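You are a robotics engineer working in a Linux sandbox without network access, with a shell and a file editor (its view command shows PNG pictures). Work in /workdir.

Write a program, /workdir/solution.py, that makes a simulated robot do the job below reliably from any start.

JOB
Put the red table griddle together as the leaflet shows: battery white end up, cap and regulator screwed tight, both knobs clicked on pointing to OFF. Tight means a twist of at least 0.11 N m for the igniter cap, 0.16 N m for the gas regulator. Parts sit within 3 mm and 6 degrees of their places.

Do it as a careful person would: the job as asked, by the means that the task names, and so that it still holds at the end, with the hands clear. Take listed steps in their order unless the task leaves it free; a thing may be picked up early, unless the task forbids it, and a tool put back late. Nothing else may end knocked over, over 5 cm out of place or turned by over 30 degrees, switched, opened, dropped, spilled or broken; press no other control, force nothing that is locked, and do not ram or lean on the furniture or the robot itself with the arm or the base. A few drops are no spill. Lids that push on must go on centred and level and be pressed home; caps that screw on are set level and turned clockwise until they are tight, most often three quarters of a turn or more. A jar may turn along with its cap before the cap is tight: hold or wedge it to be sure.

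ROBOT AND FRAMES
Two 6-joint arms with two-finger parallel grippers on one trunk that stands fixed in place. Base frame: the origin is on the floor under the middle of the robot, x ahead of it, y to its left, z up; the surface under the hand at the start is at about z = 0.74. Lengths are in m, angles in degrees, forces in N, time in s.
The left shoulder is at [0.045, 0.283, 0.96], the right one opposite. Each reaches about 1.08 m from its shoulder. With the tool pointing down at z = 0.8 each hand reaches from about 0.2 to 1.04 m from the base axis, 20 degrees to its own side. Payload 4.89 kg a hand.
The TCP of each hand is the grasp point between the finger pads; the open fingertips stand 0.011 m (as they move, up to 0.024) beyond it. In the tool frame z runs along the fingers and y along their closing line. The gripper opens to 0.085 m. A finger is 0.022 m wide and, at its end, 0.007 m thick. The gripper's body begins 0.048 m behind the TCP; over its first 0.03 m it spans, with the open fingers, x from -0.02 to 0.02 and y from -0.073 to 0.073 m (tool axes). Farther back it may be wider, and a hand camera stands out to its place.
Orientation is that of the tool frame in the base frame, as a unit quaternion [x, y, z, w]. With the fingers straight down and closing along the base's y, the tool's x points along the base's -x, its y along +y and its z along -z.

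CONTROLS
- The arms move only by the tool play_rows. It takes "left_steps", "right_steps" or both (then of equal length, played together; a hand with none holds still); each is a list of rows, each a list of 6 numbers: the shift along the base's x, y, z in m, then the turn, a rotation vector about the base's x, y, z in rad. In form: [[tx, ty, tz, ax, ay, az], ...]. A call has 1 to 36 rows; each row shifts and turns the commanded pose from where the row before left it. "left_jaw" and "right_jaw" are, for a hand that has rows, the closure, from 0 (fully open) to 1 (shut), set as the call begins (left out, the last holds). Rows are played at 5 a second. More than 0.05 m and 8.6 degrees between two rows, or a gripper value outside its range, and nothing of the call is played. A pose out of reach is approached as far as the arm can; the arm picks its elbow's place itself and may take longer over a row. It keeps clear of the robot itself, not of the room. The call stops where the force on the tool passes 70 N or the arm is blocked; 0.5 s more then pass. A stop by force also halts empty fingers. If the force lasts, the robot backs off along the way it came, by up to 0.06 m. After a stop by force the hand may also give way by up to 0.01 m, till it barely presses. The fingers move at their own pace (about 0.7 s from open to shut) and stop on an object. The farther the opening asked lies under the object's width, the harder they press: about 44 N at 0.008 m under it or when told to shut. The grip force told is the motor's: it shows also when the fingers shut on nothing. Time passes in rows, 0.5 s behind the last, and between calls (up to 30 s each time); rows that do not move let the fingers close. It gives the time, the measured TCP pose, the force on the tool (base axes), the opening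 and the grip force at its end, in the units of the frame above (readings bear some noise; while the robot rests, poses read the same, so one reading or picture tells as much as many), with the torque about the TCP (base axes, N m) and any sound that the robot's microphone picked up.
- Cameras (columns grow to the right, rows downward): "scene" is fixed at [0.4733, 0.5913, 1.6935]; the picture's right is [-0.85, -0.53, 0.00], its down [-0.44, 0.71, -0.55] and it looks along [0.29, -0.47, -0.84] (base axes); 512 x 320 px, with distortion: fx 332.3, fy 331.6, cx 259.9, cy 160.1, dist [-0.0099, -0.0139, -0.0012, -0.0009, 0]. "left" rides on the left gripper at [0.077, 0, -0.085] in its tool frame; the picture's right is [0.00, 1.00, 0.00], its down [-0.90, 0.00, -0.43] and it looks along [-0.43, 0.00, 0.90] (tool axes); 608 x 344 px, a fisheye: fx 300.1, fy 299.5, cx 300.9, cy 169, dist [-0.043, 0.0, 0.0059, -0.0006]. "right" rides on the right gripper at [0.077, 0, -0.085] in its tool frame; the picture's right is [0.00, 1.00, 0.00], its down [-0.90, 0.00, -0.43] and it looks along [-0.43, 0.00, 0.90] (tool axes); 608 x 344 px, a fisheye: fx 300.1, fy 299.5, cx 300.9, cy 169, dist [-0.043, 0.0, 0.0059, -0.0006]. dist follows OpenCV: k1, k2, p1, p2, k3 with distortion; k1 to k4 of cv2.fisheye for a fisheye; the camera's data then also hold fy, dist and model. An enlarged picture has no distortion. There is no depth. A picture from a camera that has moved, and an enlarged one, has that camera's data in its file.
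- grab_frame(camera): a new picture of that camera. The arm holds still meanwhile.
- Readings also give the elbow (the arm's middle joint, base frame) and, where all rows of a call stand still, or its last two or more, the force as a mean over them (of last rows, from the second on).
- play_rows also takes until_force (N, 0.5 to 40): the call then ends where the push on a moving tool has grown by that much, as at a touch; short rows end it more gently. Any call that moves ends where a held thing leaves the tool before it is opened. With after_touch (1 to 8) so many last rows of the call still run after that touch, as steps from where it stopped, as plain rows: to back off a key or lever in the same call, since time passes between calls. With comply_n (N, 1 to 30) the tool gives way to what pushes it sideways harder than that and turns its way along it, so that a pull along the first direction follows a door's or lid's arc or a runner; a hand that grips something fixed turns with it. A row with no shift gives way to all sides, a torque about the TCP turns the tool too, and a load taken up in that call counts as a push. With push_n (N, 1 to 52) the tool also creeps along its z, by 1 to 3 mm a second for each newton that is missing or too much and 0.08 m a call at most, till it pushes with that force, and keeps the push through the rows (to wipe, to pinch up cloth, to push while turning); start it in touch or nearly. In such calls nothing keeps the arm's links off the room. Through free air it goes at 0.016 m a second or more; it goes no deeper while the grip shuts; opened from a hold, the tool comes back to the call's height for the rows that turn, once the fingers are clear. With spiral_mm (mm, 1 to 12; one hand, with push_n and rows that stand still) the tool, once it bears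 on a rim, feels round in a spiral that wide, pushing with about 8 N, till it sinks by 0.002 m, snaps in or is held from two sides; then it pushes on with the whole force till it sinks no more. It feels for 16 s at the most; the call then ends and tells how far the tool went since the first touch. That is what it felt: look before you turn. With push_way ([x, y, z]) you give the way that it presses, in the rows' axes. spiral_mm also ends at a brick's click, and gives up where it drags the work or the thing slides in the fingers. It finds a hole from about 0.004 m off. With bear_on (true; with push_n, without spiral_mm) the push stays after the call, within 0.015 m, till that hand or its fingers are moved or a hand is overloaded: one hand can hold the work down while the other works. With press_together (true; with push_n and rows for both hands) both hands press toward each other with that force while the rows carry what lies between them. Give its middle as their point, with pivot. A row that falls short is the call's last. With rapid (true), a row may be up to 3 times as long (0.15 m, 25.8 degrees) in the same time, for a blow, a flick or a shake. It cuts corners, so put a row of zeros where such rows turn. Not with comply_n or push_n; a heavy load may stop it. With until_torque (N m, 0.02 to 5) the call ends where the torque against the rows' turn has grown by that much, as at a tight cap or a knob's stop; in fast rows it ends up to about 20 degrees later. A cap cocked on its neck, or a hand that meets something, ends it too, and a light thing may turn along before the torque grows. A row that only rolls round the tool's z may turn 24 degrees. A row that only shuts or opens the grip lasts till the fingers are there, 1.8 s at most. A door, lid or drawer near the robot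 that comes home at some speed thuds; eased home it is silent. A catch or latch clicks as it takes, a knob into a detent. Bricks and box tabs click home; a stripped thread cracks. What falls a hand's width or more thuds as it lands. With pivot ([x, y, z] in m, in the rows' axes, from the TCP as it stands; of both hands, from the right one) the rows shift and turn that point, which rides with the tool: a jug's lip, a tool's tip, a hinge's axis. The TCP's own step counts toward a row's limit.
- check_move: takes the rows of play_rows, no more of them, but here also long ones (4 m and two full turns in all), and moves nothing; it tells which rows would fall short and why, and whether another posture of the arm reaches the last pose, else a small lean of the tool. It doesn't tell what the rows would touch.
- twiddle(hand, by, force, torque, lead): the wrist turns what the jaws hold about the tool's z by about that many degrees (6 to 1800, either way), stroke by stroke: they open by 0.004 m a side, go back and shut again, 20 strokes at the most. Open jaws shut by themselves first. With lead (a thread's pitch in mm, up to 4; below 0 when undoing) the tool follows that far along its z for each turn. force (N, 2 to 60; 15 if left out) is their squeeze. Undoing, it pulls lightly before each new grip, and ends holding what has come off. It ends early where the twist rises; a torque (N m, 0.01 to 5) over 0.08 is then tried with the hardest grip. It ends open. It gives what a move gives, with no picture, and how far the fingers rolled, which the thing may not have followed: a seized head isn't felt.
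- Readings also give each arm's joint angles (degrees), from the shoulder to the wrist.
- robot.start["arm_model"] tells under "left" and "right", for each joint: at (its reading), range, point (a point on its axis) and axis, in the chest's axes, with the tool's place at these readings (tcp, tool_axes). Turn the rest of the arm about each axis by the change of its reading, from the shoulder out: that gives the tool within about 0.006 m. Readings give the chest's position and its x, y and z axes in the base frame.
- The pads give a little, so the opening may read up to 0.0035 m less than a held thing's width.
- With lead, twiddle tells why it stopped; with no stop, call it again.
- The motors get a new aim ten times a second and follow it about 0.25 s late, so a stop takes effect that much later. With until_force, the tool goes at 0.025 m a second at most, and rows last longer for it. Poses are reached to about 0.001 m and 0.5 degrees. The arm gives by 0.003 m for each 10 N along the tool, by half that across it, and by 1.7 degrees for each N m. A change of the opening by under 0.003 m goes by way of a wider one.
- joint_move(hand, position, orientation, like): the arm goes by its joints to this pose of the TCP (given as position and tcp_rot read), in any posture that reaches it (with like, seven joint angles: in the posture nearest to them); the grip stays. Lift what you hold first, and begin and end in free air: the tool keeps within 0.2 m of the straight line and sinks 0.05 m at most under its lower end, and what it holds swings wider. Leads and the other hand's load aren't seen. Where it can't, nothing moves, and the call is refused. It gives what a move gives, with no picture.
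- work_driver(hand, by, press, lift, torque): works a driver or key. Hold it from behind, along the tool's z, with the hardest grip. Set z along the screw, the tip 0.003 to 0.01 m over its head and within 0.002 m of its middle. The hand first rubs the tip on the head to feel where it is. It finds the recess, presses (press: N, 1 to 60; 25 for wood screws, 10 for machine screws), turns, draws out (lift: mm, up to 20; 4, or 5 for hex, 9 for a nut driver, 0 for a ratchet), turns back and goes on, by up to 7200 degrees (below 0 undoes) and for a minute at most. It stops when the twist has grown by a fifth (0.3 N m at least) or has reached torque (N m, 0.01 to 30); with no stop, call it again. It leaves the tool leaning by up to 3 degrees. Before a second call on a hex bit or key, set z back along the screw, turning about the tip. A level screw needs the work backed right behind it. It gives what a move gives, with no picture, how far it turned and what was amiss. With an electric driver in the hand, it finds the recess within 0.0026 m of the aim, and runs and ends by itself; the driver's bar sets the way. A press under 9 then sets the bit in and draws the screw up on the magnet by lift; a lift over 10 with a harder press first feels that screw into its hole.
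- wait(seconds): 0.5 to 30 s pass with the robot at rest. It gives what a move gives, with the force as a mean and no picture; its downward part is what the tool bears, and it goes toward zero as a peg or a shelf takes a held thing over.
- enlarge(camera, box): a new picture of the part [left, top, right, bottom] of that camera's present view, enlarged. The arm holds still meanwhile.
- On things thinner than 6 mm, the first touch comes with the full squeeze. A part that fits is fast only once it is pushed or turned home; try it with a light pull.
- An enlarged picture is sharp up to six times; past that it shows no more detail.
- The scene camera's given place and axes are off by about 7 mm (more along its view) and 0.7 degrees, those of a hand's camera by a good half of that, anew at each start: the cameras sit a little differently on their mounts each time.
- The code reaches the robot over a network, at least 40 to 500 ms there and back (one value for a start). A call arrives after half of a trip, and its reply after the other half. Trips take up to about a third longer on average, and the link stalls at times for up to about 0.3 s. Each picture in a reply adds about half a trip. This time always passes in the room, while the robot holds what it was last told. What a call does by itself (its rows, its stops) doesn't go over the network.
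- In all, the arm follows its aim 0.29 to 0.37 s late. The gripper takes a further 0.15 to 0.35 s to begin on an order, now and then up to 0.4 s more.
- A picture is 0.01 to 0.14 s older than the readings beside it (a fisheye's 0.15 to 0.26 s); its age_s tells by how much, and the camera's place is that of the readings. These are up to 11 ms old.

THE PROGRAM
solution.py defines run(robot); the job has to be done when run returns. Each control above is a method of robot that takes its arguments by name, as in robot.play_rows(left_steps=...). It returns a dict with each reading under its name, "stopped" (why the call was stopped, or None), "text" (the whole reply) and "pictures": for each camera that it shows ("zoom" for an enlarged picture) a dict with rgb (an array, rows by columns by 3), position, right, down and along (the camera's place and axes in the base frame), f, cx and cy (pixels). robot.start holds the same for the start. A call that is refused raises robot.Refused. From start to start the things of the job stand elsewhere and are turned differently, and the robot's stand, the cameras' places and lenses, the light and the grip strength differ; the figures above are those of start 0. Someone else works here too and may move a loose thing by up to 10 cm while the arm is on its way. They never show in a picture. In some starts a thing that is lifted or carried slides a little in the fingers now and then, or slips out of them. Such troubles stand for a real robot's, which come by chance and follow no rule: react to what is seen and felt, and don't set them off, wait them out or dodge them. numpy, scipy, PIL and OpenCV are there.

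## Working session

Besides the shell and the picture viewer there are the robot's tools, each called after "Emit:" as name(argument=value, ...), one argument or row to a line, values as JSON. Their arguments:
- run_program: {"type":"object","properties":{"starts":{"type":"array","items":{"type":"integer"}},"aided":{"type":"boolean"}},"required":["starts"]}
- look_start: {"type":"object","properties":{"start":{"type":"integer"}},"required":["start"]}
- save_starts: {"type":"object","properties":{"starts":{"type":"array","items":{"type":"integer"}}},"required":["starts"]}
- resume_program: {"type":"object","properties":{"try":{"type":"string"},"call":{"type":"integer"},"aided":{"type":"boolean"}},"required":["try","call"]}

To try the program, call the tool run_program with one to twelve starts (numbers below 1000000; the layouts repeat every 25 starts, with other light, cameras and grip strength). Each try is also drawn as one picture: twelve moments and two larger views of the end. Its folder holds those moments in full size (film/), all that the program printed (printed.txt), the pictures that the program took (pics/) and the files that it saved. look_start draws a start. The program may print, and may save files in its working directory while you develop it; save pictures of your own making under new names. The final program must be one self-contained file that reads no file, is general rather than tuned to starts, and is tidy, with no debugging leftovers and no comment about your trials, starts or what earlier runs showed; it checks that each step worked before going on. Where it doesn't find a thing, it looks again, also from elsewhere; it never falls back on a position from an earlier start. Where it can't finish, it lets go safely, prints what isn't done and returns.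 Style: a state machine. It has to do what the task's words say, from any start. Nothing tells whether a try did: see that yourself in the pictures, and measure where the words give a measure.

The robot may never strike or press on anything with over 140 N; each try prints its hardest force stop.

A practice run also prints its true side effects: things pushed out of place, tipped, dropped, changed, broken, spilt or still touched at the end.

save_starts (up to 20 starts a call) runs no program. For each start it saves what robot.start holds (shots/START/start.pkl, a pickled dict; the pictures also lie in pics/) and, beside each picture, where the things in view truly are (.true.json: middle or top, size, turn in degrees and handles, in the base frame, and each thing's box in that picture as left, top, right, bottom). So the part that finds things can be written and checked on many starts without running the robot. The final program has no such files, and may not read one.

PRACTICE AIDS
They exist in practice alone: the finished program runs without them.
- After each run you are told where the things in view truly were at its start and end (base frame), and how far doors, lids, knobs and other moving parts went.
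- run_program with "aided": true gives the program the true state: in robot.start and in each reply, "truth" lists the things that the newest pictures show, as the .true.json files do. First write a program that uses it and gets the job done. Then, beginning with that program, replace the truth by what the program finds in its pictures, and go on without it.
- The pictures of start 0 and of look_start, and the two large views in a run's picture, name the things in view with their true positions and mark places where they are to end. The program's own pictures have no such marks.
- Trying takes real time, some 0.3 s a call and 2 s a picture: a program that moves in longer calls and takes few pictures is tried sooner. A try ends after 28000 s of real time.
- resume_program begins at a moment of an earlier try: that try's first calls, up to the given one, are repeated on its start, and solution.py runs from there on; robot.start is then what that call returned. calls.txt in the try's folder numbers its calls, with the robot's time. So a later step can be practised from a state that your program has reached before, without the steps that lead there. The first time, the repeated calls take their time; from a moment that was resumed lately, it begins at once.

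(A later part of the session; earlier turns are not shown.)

View /workdir/pics/v.png

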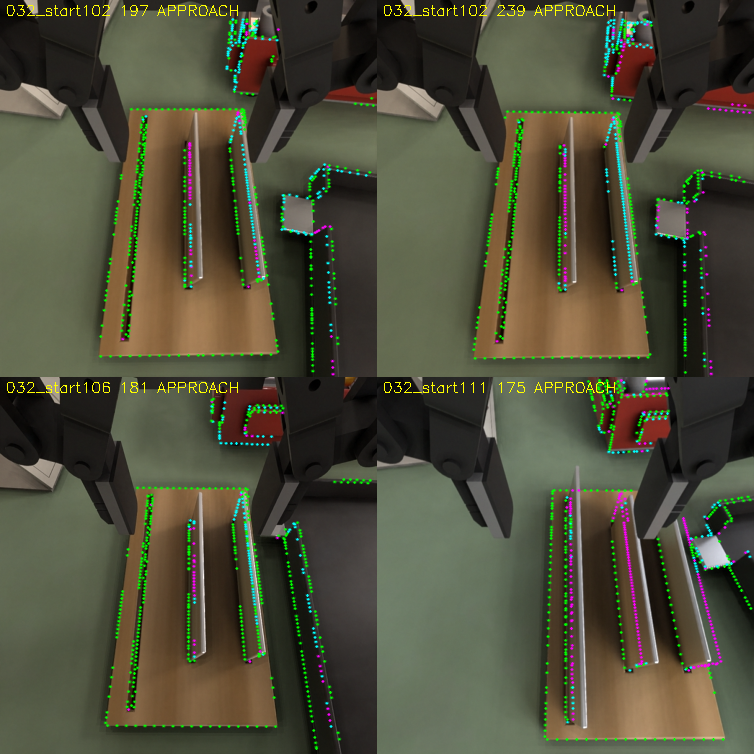

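```bash
cd /workdir/dev; wc -l src/*; cat build.py; cat src/e_things.py
```

```text
   215 src/a_geometry.py
   115 src/b_shapes.py
   428 src/c_vision.py
   184 src/d_hand.py
   478 src/e_things.py
   230 src/f_plans.py
   653 src/g_job.py
  2303 total
"""build.py final | build.py dev [stop-expression] [run-folder call [state]]"""
import glob,sys,pickle
s=''.join(open(f).read() for f in sorted(glob.glob('/workdir/dev/src/[a-h]_*.py')))
if sys.argv[1]=='dev':
    stop=sys.argv[2] if len(sys.argv)>2 and sys.argv[2] else '()'; R=None
    if len(sys.argv)>4:
        L=[x for x in pickle.load(open(f'/workdir/runs/{sys.argv[3]}/states.pkl','rb')) if x['call']==int(sys.argv[4]) and (len(sys.argv)<6 or x['state']==sys.argv[5])]
        R=L[0]; print('resume',R['state'],R['call'])
    s+=open('/workdir/dev/wrap.py').read()+f'\nRESUME={R!r}\ndef STOP(job,px): return {stop}\n'
open('/workdir/solution.py','w').write(s); compile(s,'solution.py','exec'); print(len(s.split('\n')),'lines')


# ---------------------------------------------------------------- the parts and their places

ROUND = [turn(z=yaw) for yaw in range(-180, 180, 15)]
HALF_TURNS = [turn(), turn(z=180)]
NUDGES = [shift(*way) for way in grid(steps(4, 1), steps(4, 1))]
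TILTS = (0, -8, 8, -15, 15, -23, 23, -32, 32, -45, 45)
ALL_TILTS = sorted({quarter + tilt for quarter in (-180, -90, 0, 90) for tilt in TILTS})


@dataclass(frozen=True, eq=False)
class Hold:
    """One way to pinch a part."""
    point: tuple        # where the part is pinched
    tool: np.ndarray    # the tool's pose in the part's frame
    frame: np.ndarray   # a turn in the part's frame that brings y onto the closing line
    width: float
    cost: float
    flat: bool          # the part is so thin that the fingertips must touch what it lies on


def pinches(points, width, depths, frames=(turn(),), tilts=TILTS, cost=0.0):
    """Holds from above in each frame, tilted about the closing line. The fingertips go a depth past a point."""
    holds = []
    for (rank, depth), tilt in itertools.product(enumerate(depths), tilts):
        slant = np.radians(abs((tilt + 45) % 90 - 45))
        tool = DOWN @ turn(y=tilt) @ shift(z=(depth - 11 * np.sin(slant)) / np.cos(slant) - fingertip(width))
        holds += [Hold(point, shift(*point) @ frame @ tool, frame, width, cost + rank + place / 3, depth == 0)
                  for (place, point), frame in itertools.product(enumerate(points), frames)]
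    return holds


def perches(depth, *feet):
    """A part in its seat, on top of it, and with one end down and the other end on top."""
    poses = [turn(), shift(z=depth)]
    for foot in (sign * np.r_[foot, 0] for foot in feet for sign in (1, -1)):
        slope = depth / 2 * foot / (foot @ foot)
        poses.append(about(foot, np.r_[-depth * slope, np.degrees(np.cross(UP, slope))]))
    return poses


@dataclass(frozen=True, eq=False)
class Kind:
    name: str
    shape: Shape
    holds: list = ()
    same: list = (turn(),)      # the motions that leave the thing as it is
    wobbles: list = (turn(),)   # how it may sit amiss in its seat or holder
    round: bool = False         # its outline is the same all round its z
    sheet: bool = False         # it is thin, and the fingers' camera sees it edge-on
    lean: float = 45.0          # how far the hand may lean at the seat
    entry: float = 0.0          # how far over its seat the part may first touch
    rest: float = 0.0           # how far over its seat it comes to bear
    slop: float = 2.0           # how much higher than that it may be let go
    touch: float = 4.0          # the force that tells that it bears, in N
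    spiral: tuple = ()          # the half axes of a gentle spiral, if the robot's own would turn it in the fingers
    heavy: bool = False         # it takes both hands
    clicks: bool = False        # it is fast only once it has clicked on
    lead: float = 0.0           # the pitch of its thread
    twist: float = 0.0          # the twist that it is tightened with, in N m

    def steady(self, turns):
        """Those of the turns in which the thing stays put, as poses on the spot at the origin."""
        corners = [moved(pose, self.shape.corners) for pose in turns]
        return np.reshape([shift(*-moved(pose, self.shape.centre)[:2], -points[:, 2].min()) @ pose
                           for pose, points in zip(turns, corners)
                           if np.ptp(points[:, 2]) < 4 * np.ptp(points, axis=0).min()], (-1, 4, 4))

    def rests(self, hold, upright):
        """How the thing can be put down, upright or else on its side, with the closing line of a hold level."""
        turns = [turn(y=tilt) @ inv(hold.frame) for tilt in (-90, 0, 90, 180)]
        return self.steady([turn()] if upright else [pose for pose in turns if abs(pose[2, 2]) < 0.01])

    @cached_property
    def faces(self):
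        """The different ways in which the thing can lie level."""
        turns = [turn(), turn(x=180), turn(y=90), turn(y=-90), turn(x=90), turn(x=-90)]
        return self.steady([pose for i, pose in enumerate(turns) if not any(
            np.allclose(pose[2, :3], (other @ same)[2, :3])
            for other in turns[:i] for same in (ROUND if self.round else self.same))])

    @cached_property
    def plain_holds(self):
        """The first choice of holds, from above and with a level closing line; the straightest first."""
        holds = [hold for hold in self.holds
                 if hold.cost == 0 and hold.tool[2, 2] < -0.9 and abs(hold.tool[2, 1]) < 0.05]
        return sorted(holds, key=lambda hold: hold.tool[2, 2])


def guard_kind(name, length):
    places = (0, -25, 25, -45, 45)
    holds = (pinches([(0, y, 46) for y in places], 3, [6.5], [turn(z=90)])
             + pinches([(0, y, 26) for y in places], 52, [5], [turn(y=90) @ turn(z=90)], cost=2)
             + pinches([(0, y, 26) for y in places], 52, [0], [turn(y=90) @ turn(z=90)], [0], cost=3))
    same = [half @ flip for half in HALF_TURNS for flip in (turn(), shift(z=52) @ DOWN)]
    wobbles = [turn(y=lean) @ perch for lean in steps(6, 1) for perch in perches(21.3, (0, length / 2))]
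    return Kind(name, guard_shape(length), holds, same, wobbles, sheet=True, lean=15, entry=26, slop=7,
                touch=2.5, spiral=(1.2, 2))


BODY = Kind('body', body_shape(), pinches([(-88.5, 0, 62)], 3, [8], [turn(z=90), turn(z=-90)], [0]))
BLOCK = Kind('guard block', BLOCK_SHAPE)
HOLDER = Kind('battery holder', HOLDER_SHAPE)
BURNER = Kind('burner tube', BURNER_SHAPE,
              pinches([(0, 0, 9), (-25, 0, 9), (25, 0, 9)], 18, [6.8, 4.5],
                      [turn(x=roll) @ half for roll in [-5, 5, *range(-180, 180, 10)] for half in HALF_TURNS]),
              wobbles=perches(9, (72, 0)), entry=9.5)
BATTERY = Kind('battery', BATTERY_SHAPE,
               pinches([(0, 0, 41), (0, 0, 25)], 14, [9, 5.5], tilts=ALL_TILTS)
               + pinches([(x, 0, 25) for x in (0, -5, 5, -8, 8)], 50, [5.5, 3, 0.5, -2], [turn(x=90), turn(x=-90)],
                         TILTS[:3], cost=4),
               ROUND, [turn(*lean) for lean in grid(steps(6, 1), steps(6, 1))], round=True, entry=42, rest=13)
CAP = Kind('igniter cap', CAP_SHAPE, pinches([(0, 0, 10)], 28, [6, 3], tilts=ALL_TILTS),
           ROUND, round=True, entry=18, rest=4.5, lead=2, twist=0.22)
REGULATOR = Kind('gas regulator', REGULATOR_SHAPE, pinches([(0, 0, 28)], 36, [8, 4], tilts=ALL_TILTS),
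                 ROUND, round=True, entry=12, rest=7, lead=1.5, twist=0.3)
KNOB = Kind('knob', KNOB_SHAPE, pinches([(0, 0, 10)], 36, [6.5], ROUND, ALL_TILTS),
            round=True, lean=15, entry=12, clicks=True)
LONG_GUARD, SHORT_GUARD = guard_kind('long guard', 180), guard_kind('short guard', 120)
CUP = Kind('drip cup', CUP_SHAPE,
           pinches([(0, -24.4, 34), (6, -24.4, 34)], 3, [8], [turn(x=2.5) @ half for half in HALF_TURNS])
           + pinches([(0, 0, 30), (0, 0, 20)], 51, [8], tilts=ALL_TILTS, cost=1)
           + pinches([(0, 0, 30), (0, 0, 20)], 45, [8], [turn(z=90)], ALL_TILTS, cost=1),
           HALF_TURNS, entry=13, slop=2.5)
PLATE = Kind('cooking plate', plate_shape(),
             pinches([(x, y, 29) for x in (0, -25, 25, -50, 50) for y in (136.3, -136.3)], 3.6, [8], HALF_TURNS)
             + pinches([(88.1, 0, 29)], 3.6, [8], [turn(z=90), turn(z=-90)]),
             wobbles=perches(14, (72, 0), (0, 122)), entry=19, slop=9, spiral=(2.8, 2.8), heavy=True)


class Thing:
    """A thing that lies by itself, or one that rides on a base: a holder, the body or a hand."""

    def __init__(self, kind, seat=None, base=None, local=None):
        self.kind, self.shape, self.seat = kind, kind.shape, seat
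        self.base, self.local = base, local
        self.home, self.done, self.attempts, self.rolled = None, False, 0, 0.0

    @property
    def pose(self):
        if self.base is None:
            return self.local
        return None if self.base.pose is None else self.base.pose @ self.local

    @property
    def centre(self):
        return moved(self.pose, self.shape.centre)

    @property
    def fallen(self):
        return self.pose[2, 2] < 0.999 or self.pose[2, 3] > TABLE_TOP + 4

    def put(self, pose, base=None):
        self.base, self.local = base, pose if base is None else inv(base.pose) @ pose

    def points(self):
        return moved(self.pose, self.shape.hull)


def leaflet(holder, block):
    """The parts in the leaflet's order, each with its seat on the body."""
    return [
        Thing(BURNER, shift(0, 60, 33.7)),
        Thing(BURNER, shift(0, -60, 33.7)),
        Thing(BATTERY, shift(-133, 110, 16), holder, shift(z=6)),
        Thing(CAP, shift(-133, 110, 48)),
        Thing(REGULATOR, shift(-133, -110, 50)),
        Thing(KNOB, shift(-133, 43, 48)),
        Thing(KNOB, shift(-133, -43, 48)),
        Thing(LONG_GUARD, shift(95.7, 35, 34), block, shift(40, 0, 6)),
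        Thing(SHORT_GUARD, shift(0, -145.7, 34) @ turn(z=90), block, shift(0, 0, 6)),
        Thing(SHORT_GUARD, shift(0, 145.7, 34) @ turn(z=90), block, shift(-40, 0, 6)),
        Thing(CUP, shift(118, -102.1, 25)),
        Thing(PLATE, shift(z=68))]


# ---------------------------------------------------------------- where things are

def cells(points, size):
    return np.round(points[:, :2] / size) @ [1, 1000]


def squared(kind, pose):
    """The same place of a round thing, spun so that its y is level."""
    return pose @ turn(z=np.degrees(np.arctan2(pose[2, 1], pose[2, 0]))) if kind.round else pose


def pointed(kind, pose, views):
    """A knob's pose turned to where its pointer is seen; any other pose as it is."""
    turns = [turned for view in views if kind is KNOB and (turned := pointer_turn(view, pose)) is not None]
    return pose @ turn(z=np.median(turns)) if turns else pose


def credible(merit, pose, expected):
    """A poor match counts only right where the thing was expected."""
    return merit > np.interp(norm((pose - expected)[:3, 3]), (2.5, 4, 15), (FAINT, LIKELY, 0.74))


def misfit(kind, pose, seat):
    """How far a part is from its seat, in mm and in degrees."""
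    apart = norm(moved(pose, kind.shape.centre) - moved(seat, kind.shape.centre))
    if kind.same is ROUND:
        return apart, angle(pose[:3, 2], seat[:3, 2])
    return apart, min(norm(rotvec(inv(seat @ same) @ pose)) for same in kind.same)


class World:
    """Where the things are, as far as the pictures have shown. The views of a list are all of one hand."""

    def __init__(self):
        self.body, self.block, self.holder = Thing(BODY), Thing(BLOCK), Thing(HOLDER)
        self.parts = leaflet(self.holder, self.block)
        self.plate, self.things = self.parts[-1], [self.body, self.block, self.holder] + self.parts
        self.table, self.clutter = np.zeros((0, 2), np.float32), np.zeros((0, 3))
        self.surveyed = False

    def riders(self, base):
        return [thing for thing in self.parts if thing.base is base]

    def known(self, *but):
        return [thing for thing in self.things if thing.pose is not None and thing not in but]

    def loose(self):
        """What lies by itself, the things that are easiest to tell first."""
        order = [BODY, PLATE, BLOCK, HOLDER, CAP, BATTERY, BURNER, KNOB, REGULATOR, CUP, LONG_GUARD, SHORT_GUARD]
        return sorted((thing for thing in self.things if thing.base is None), key=lambda thing: order.index(thing.kind))

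    def seat(self, part):
        return self.body.pose @ part.seat

    def slots(self, thing):
        """The places on the holders and the body into which a thing fits, and which no other takes."""
        stored = [part.pose for part in leaflet(self.holder, self.block) if part.kind is thing.kind]
        seats = [self.seat(part) for part in self.parts if part.kind is thing.kind and self.body.pose is not None]
        poses = seats + [pose for pose in stored if pose is not None]
        return [pose for pose in poses if all(norm((other.pose - pose)[:3, 3]) > 10 for other in self.known(thing)
                                              if other.kind is thing.kind)]

    def slotted(self, thing, middles):
        """Whether a thing with its middle at each of these points is about in a slot."""
        slots = np.reshape([moved(slot, thing.shape.centre) for slot in self.slots(thing)], (-1, 3))
        return (norm(middles[:, None] - slots, axis=2) < 8).any(1)

    def sort_twins(self, part):
        """If a like part that is still to do lies at the part's seat, the two change names."""
        for twin in self.known(part):
            if twin.kind is part.kind and not twin.done and misfit(part.kind, twin.pose, self.seat(part))[0] < 25:
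                (part.base, part.local), (twin.base, twin.local) = (twin.base, twin.local), (part.base, part.local)

    def push(self, sled, way):
        """Shifts a thing along the table, with what has fallen onto it."""
        load = [thing for thing in self.known(sled)
                if thing.base is None and thing.shape.lowest(thing.pose) > TABLE_TOP + 8
                and clearance(sled.shape, sled.pose, thing.shape, thing.pose) < 4]
        for thing in [sled] + load:
            thing.put(shift(*way) @ thing.pose)

    def sits(self, part, pose):
        apart, askew = misfit(part.kind, pose, self.seat(part))
        return apart < 2.8 and askew < 5.5

    def gaps(self, shape, pose, but, within):
        return [within] + [clearance(shape, pose, thing.shape, thing.pose, within) for thing in self.known(*but)]

    def gap(self, shape, pose, *but, within=8.0):
        """The least gap from a shape to the table top and the things."""
        return min(shape.lowest(pose) - TABLE_TOP, *self.gaps(shape, pose, but, within))

    def room(self, thing, pose):
        """How far a thing that rests at a pose stays from the table's edge and the other things."""
        return min(depth_in(self.table, moved(pose, thing.shape.corners)).min(),
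                   *self.gaps(thing.shape, pose, [thing, *self.riders(thing)], 20))

    def top_along(self, start, end, radius, *but):
        """The height of the highest thing within radius of a level path."""
        points = np.vstack([np.zeros((0, 3))] + [thing.points() for thing in self.known(*but)])
        way, to = (end - start)[:2], points[:, :2] - start[:2]
        off = norm(to - np.clip(to @ way / (way @ way + 1e-9), 0, 1)[:, None] * way, axis=1)
        return points[off < radius, 2].max(initial=TABLE_TOP)

    def free_spots(self, part):
        """A few places on the table with room all round, those that are roomy and near both arms first."""
        spots = grid(np.arange(640, 900, 15), np.arange(-400, 600, 15), [TABLE_TOP + 15])
        room = np.min([depth_in(self.table, spots), norm(spots[:, None] - self.clutter, axis=2).min(1, initial=120)]
                      + [thing.shape.distance(thing.pose, spots, 120) for thing in self.known(part)], 0)
        chosen = []
        for spot in spots[room > 45][np.argsort((norm(spots[:, :2] - [660, 0], axis=1) - 2.5 * room)[room > 45])]:
            if all(norm(spot - other) > 60 for other in chosen):
                chosen.append(spot)
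        return [spot[:2] for spot in chosen[:6]]

    def add_table(self, view):
        self.table = cv2.convexHull(np.vstack([self.table, np.float32(view.bare_points(True)[:, :2])]))[:, 0]

    def note_clutter(self, views):
        """With all things known, what else hides the table has no part in the job."""
        views = self.sight(views)
        bare, hidden = (np.vstack([view.bare_points(table) for view in views]) for table in (True, False))
        _, first = np.unique(cells(hidden, 15), return_index=True)
        hidden = hidden[first[~np.isin(cells(hidden[first], 15), cells(bare, 15))]]
        gaps = np.min([thing.shape.distance(thing.pose, hidden, 40) for thing in self.known()], 0)
        self.clutter, self.surveyed = hidden[gaps >= 40], True

    def on_table(self, points):
        return (depth_in(self.table, points) > 0) & ~np.isin(cells(points, 15), cells(self.clutter, 15))

    def sight(self, views, *but):
        return [view.among([(thing.shape, thing.pose, 1.0) for thing in self.known(*but)]) for view in views]

    def outlook(self, thing, views):
        """What to look for, a holder together with what it holds, and the views with all else as a backdrop."""
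        riders = [] if thing is self.body else self.riders(thing)
        solids = [solid.placed(rider.local) for rider in riders for solid in rider.shape.solids]
        return Shape(thing.shape.solids + solids, 3) if riders else thing.shape, self.sight(views, thing, *riders)

    def shown(self, views, thing, pose):
        """How much the views would show of a thing at a pose; 1 is just enough."""
        match = Match(*self.outlook(thing, views), RESTING)
        return match.tally(pose[None], 0)[1, 0, 0] / match.due

    def confirm(self, thing, views, spread=RESTING):
        """Looks for a thing right where it is thought to be, or where it may have gone amiss on what it rides on."""
        if spread is RIDING:
            return self.confirm_slot(thing, views, thing.pose)
        match = Match(*self.outlook(thing, views), spread)
        return match.near(thing.pose, SURE, thing.kind.wobbles if thing.base else [turn()] if thing.fallen else NUDGES)

    def confirm_slot(self, part, views, slot):
        match = Match(*self.outlook(part, views), SLOTTED if part.kind.sheet else RIDING, slot[:3, :3])
        return match.near(slot, 0, part.kind.wobbles)

    def confirm_held(self, part, views):
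        """Looks for a part in the fingers, between which it may have slid down."""
        match = Match(*self.outlook(part, views), PINCHED, part.base.pose[:3, :3])
        pose = aligned_by_end(views[0], part.shape, part.pose) if part.kind.sheet else part.pose
        return match.near(pose, LIKELY + 0.05, [shift(*-slide * pose[2, :3]) for slide in range(15)])

    def seeds(self, kind, shape, views, tumbled):
        """Poses strewn over the places that show the shape's colours and that no known thing explains."""
        count, points = 24000 if tumbled else 9000, np.vstack([view.odd_points(shape) for view in views])
        points = points[self.on_table(points) & (tumbled | (points[:, 2] < TABLE_TOP + 1))]
        if not len(points):
            return []
        _, cell, crowd = np.unique(cells(points, shape.radius + 10), return_inverse=True, return_counts=True)
        weight = np.minimum(1, 100 / crowd[cell])
        points = points[RANDOM.choice(len(points), count, p=weight / weight.sum())]
        poses = np.array([turn(z=yaw) for yaw in range(0, 360, 2)])[RANDOM.integers(0, 180, count)]
        if tumbled:
            lots = np.array_split(poses @ RANDOM.choice(kind.faces, count), 3)
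            poses = np.vstack([jiggled(shape, lot, size, TUMBLED, np.eye(3)) for lot, size in zip(lots, (0, 6, 16))])
            points[:, 2] += RANDOM.choice([0, 0, 10, 25], count) * RANDOM.random(count)
        under = (RANDOM.choice(shape.hull, count) - shape.centre) * np.sqrt(RANDOM.random((count, 1)))
        poses = centred(shape, poses[:, :3, :3], points - (poses[:, :3, :3] @ under[..., None])[..., 0])
        poses[:, 2, 3] += points[:, 2] - shape.lowest(poses)
        return poses

    def hunt(self, thing, views, tumbled):
        """Looks for a thing, upright or lying anyhow: all over the views, or round its pose if it has one."""
        shape, views = self.outlook(thing, views)
        views = [view.for_hunting(self.on_table, thing.kind.sheet) for view in views]
        match, finds = Match(shape, views, TUMBLED if tumbled else RESTING), []

        def allowed(poses):
            return self.vacant(thing, poses) * (plain_face(shape, views, poses) if thing.kind.sheet else 1)

        if thing.pose is not None:
            starts = [(jiggled(shape, np.repeat(thing.pose[None], 2000, 0), 5, TUMBLED, np.eye(3)), 15)]
        else:
            starts = [(self.seeds(thing.kind, shape, views, tumbled), 80 if tumbled else 40)]
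        for seeds, count in starts:
            finds += match.search(seeds, max(5, shape.radius / 6), count, allowed) if len(seeds) else []
        if thing.kind.sheet and len(seeds := along_lines(shape, views)):
            finds += match.search(seeds, 4, 30, allowed)
        finds = [(merit * allowed(pose[None])[0], pose) for merit, pose in finds]
        if tumbled and finds:
            level = self.level_finds(thing, best_of(finds)[1], views)
            finds += [(merit * allowed(pose[None])[0], pose) for merit, pose in level]
        merit, pose = best_of((merit * self.possible(thing, pose), pose) for merit, pose in finds)
        lifted = (raised(pose, height) for height in range(4) if tumbled and merit)
        return merit, next((pose for pose in lifted if self.gap(thing.shape, pose, thing) > -0.7), pose)

    def vacant(self, thing, poses):
        """Whether a thing at each pose is over the table, not inside a known thing and not the double of one."""
        shape, inner = thing.shape, np.ptp(thing.shape.corners, axis=0).min() / 2
        low, middles, high = (poses[:, :3] @ np.r_[shape.centre * [1, 1, share], 1] for share in (0.4, 1, 1.6))
        vacant = self.on_table(middles)
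        for other in self.known(thing, *self.riders(thing)):
            vacant &= other.shape.distance(other.pose, middles, 6) > min(inner, 9) - 4
            if other.shape.colours == shape.colours:
                vacant &= np.maximum(*(other.shape.distance(other.pose, marks, 6) for marks in (low, high))) > 5
        return vacant | self.slotted(thing, middles)

    def possible(self, thing, pose):
        """Whether a thing at a pose is borne by something, and neither lies in anything nor passes through it."""
        middle, but = moved(pose, thing.shape.centre), [thing, *self.riders(thing)]
        arms = 0.85 * (moved(pose, thing.shape.corners) - middle)
        pierced = any((other.shape.cast(other.pose, middle + 1.5 * UP, unit(arms), 1.2)[0] < norm(arms, axis=1)).any()
                      for other in self.known(*but) * thing.kind.sheet)
        borne = abs(self.gap(thing.shape, pose, *but)) < 6
        return self.slotted(thing, middle[None])[0] or borne and not pierced and self.vacant(thing, pose[None])[0]

    def level_under(self, point, *but):
        """The height of what lies straight under a point."""
        depths = [thing.shape.cast(thing.pose, point, -UP[None])[0][0] for thing in self.known(*but)]
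        return max([TABLE_TOP] + [point[2] - depth for depth in depths])

    def laid_flat(self, sheet, pose):
        """The pose of a sheet once it has sunk onto what is under its middle."""
        middle = moved(pose, sheet.shape.centre)
        middle[2] = self.level_under(middle, sheet) + 1.5
        return centred(sheet.shape, (turn(z=heading(pose)) @ turn(y=90))[None, :3, :3], middle)[0]

    def level_finds(self, thing, near, views):
        """Finds near a pose in which the thing lies level on what is under it; they count a little more."""
        shape, match, finds = thing.shape, Match(thing.shape, views, RESTING), []
        centre = moved(near, shape.centre)
        for face in thing.kind.faces:
            seeds = centred(shape, np.array([(turn(z=yaw) @ face)[:3, :3] for yaw in range(0, 360, 5)]), centre)
            pose = raised(seeds[match.merits(seeds, 4).argmax()], 10)
            for _ in range(4):
                pose = raised(pose, -self.gap(shape, pose, thing, within=20))
            levels = [shape.lowest(pose), self.level_under(centre + 5 * UP, thing)]
            for level in levels[int(np.ptp(levels) < 1.5):]:
                seeds[:, 2, 3] += level - shape.lowest(seeds)
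                tried = jiggled(shape, np.repeat(seeds, 15, 0), 4, RESTING, np.eye(3))
                finds += [(merit + 0.03, pose) for merit, pose in match.search(tried, 4, 8)]
        return finds

    def place(self, thing, pose):
        """Takes a find. The home of a thing goes where something else moves it; a part may be back in its holder."""
        if thing.home is None:
            thing.home = pose
        elif thing.pose is not None and norm((pose - thing.pose)[:3, 3]) > 15:
            thing.home = pose @ inv(thing.pose) @ thing.home
        thing.put(squared(thing.kind, pose) if thing.kind.same is ROUND else pose)
        for stored in leaflet(self.holder, self.block):
            if stored.kind is thing.kind and stored.pose is not None:
                apart, askew = misfit(thing.kind, pose, stored.pose)
                if apart < 6 and askew < 10:
                    thing.put(stored.pose, stored.base)

    def seek(self, thing, groups):
        """The best find of a thing whose place is unknown. A part that was seen before may have fallen."""
        fallen, best = self.surveyed and thing.seat is not None, (0.0, None)
        if len(thing.kind.steady([turn()])):
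            best = best_of(self.hunt(thing, views, False) for views in groups)
        slotted = [self.confirm_slot(thing, views, slot) for slot in self.slots(thing) * fallen
                   for views in groups if self.shown(views, thing, slot) > 1 + 1.2 * thing.kind.sheet]
        best = best_of([best] + [find for find in slotted if find[0] > 0.72])
        for enough in (0.93, SURE, SURE - 0.07) * fallen:
            if best[0] < enough:
                best = best_of([best] + [self.hunt(thing, views, True) for views in groups])
        return best

    def review(self, groups, least):
        """Forgets the loose things that are not where they were and seeks the unknown ones.

        Gives those that are still needed, each with its best find.
        """
        missing = {}
        for thing in self.loose():
            showing = [views for views in groups if thing.pose is not None and self.shown(views, thing, thing.pose) > 1]
            if showing:
                anew = partial(self.hunt, tumbled=True) if thing.fallen else self.confirm
                merit, pose = best_of(anew(thing, views) for views in showing)
                if merit > LIKELY * thing.fallen and credible(merit, pose, thing.pose):
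                    self.place(thing, pose)
                elif thing is not self.body or self.plate.pose is not None:     # a lost plate may lie on the body
                    thing.put(None)
        for thing in self.loose():
            if thing.pose is None:
                merit, pose = self.seek(thing, groups)
                if merit > least:
                    self.place(thing, pose)
                elif thing not in (self.block, self.holder) or self.riders(thing):
                    missing[thing] = merit, pose
        return missing
```

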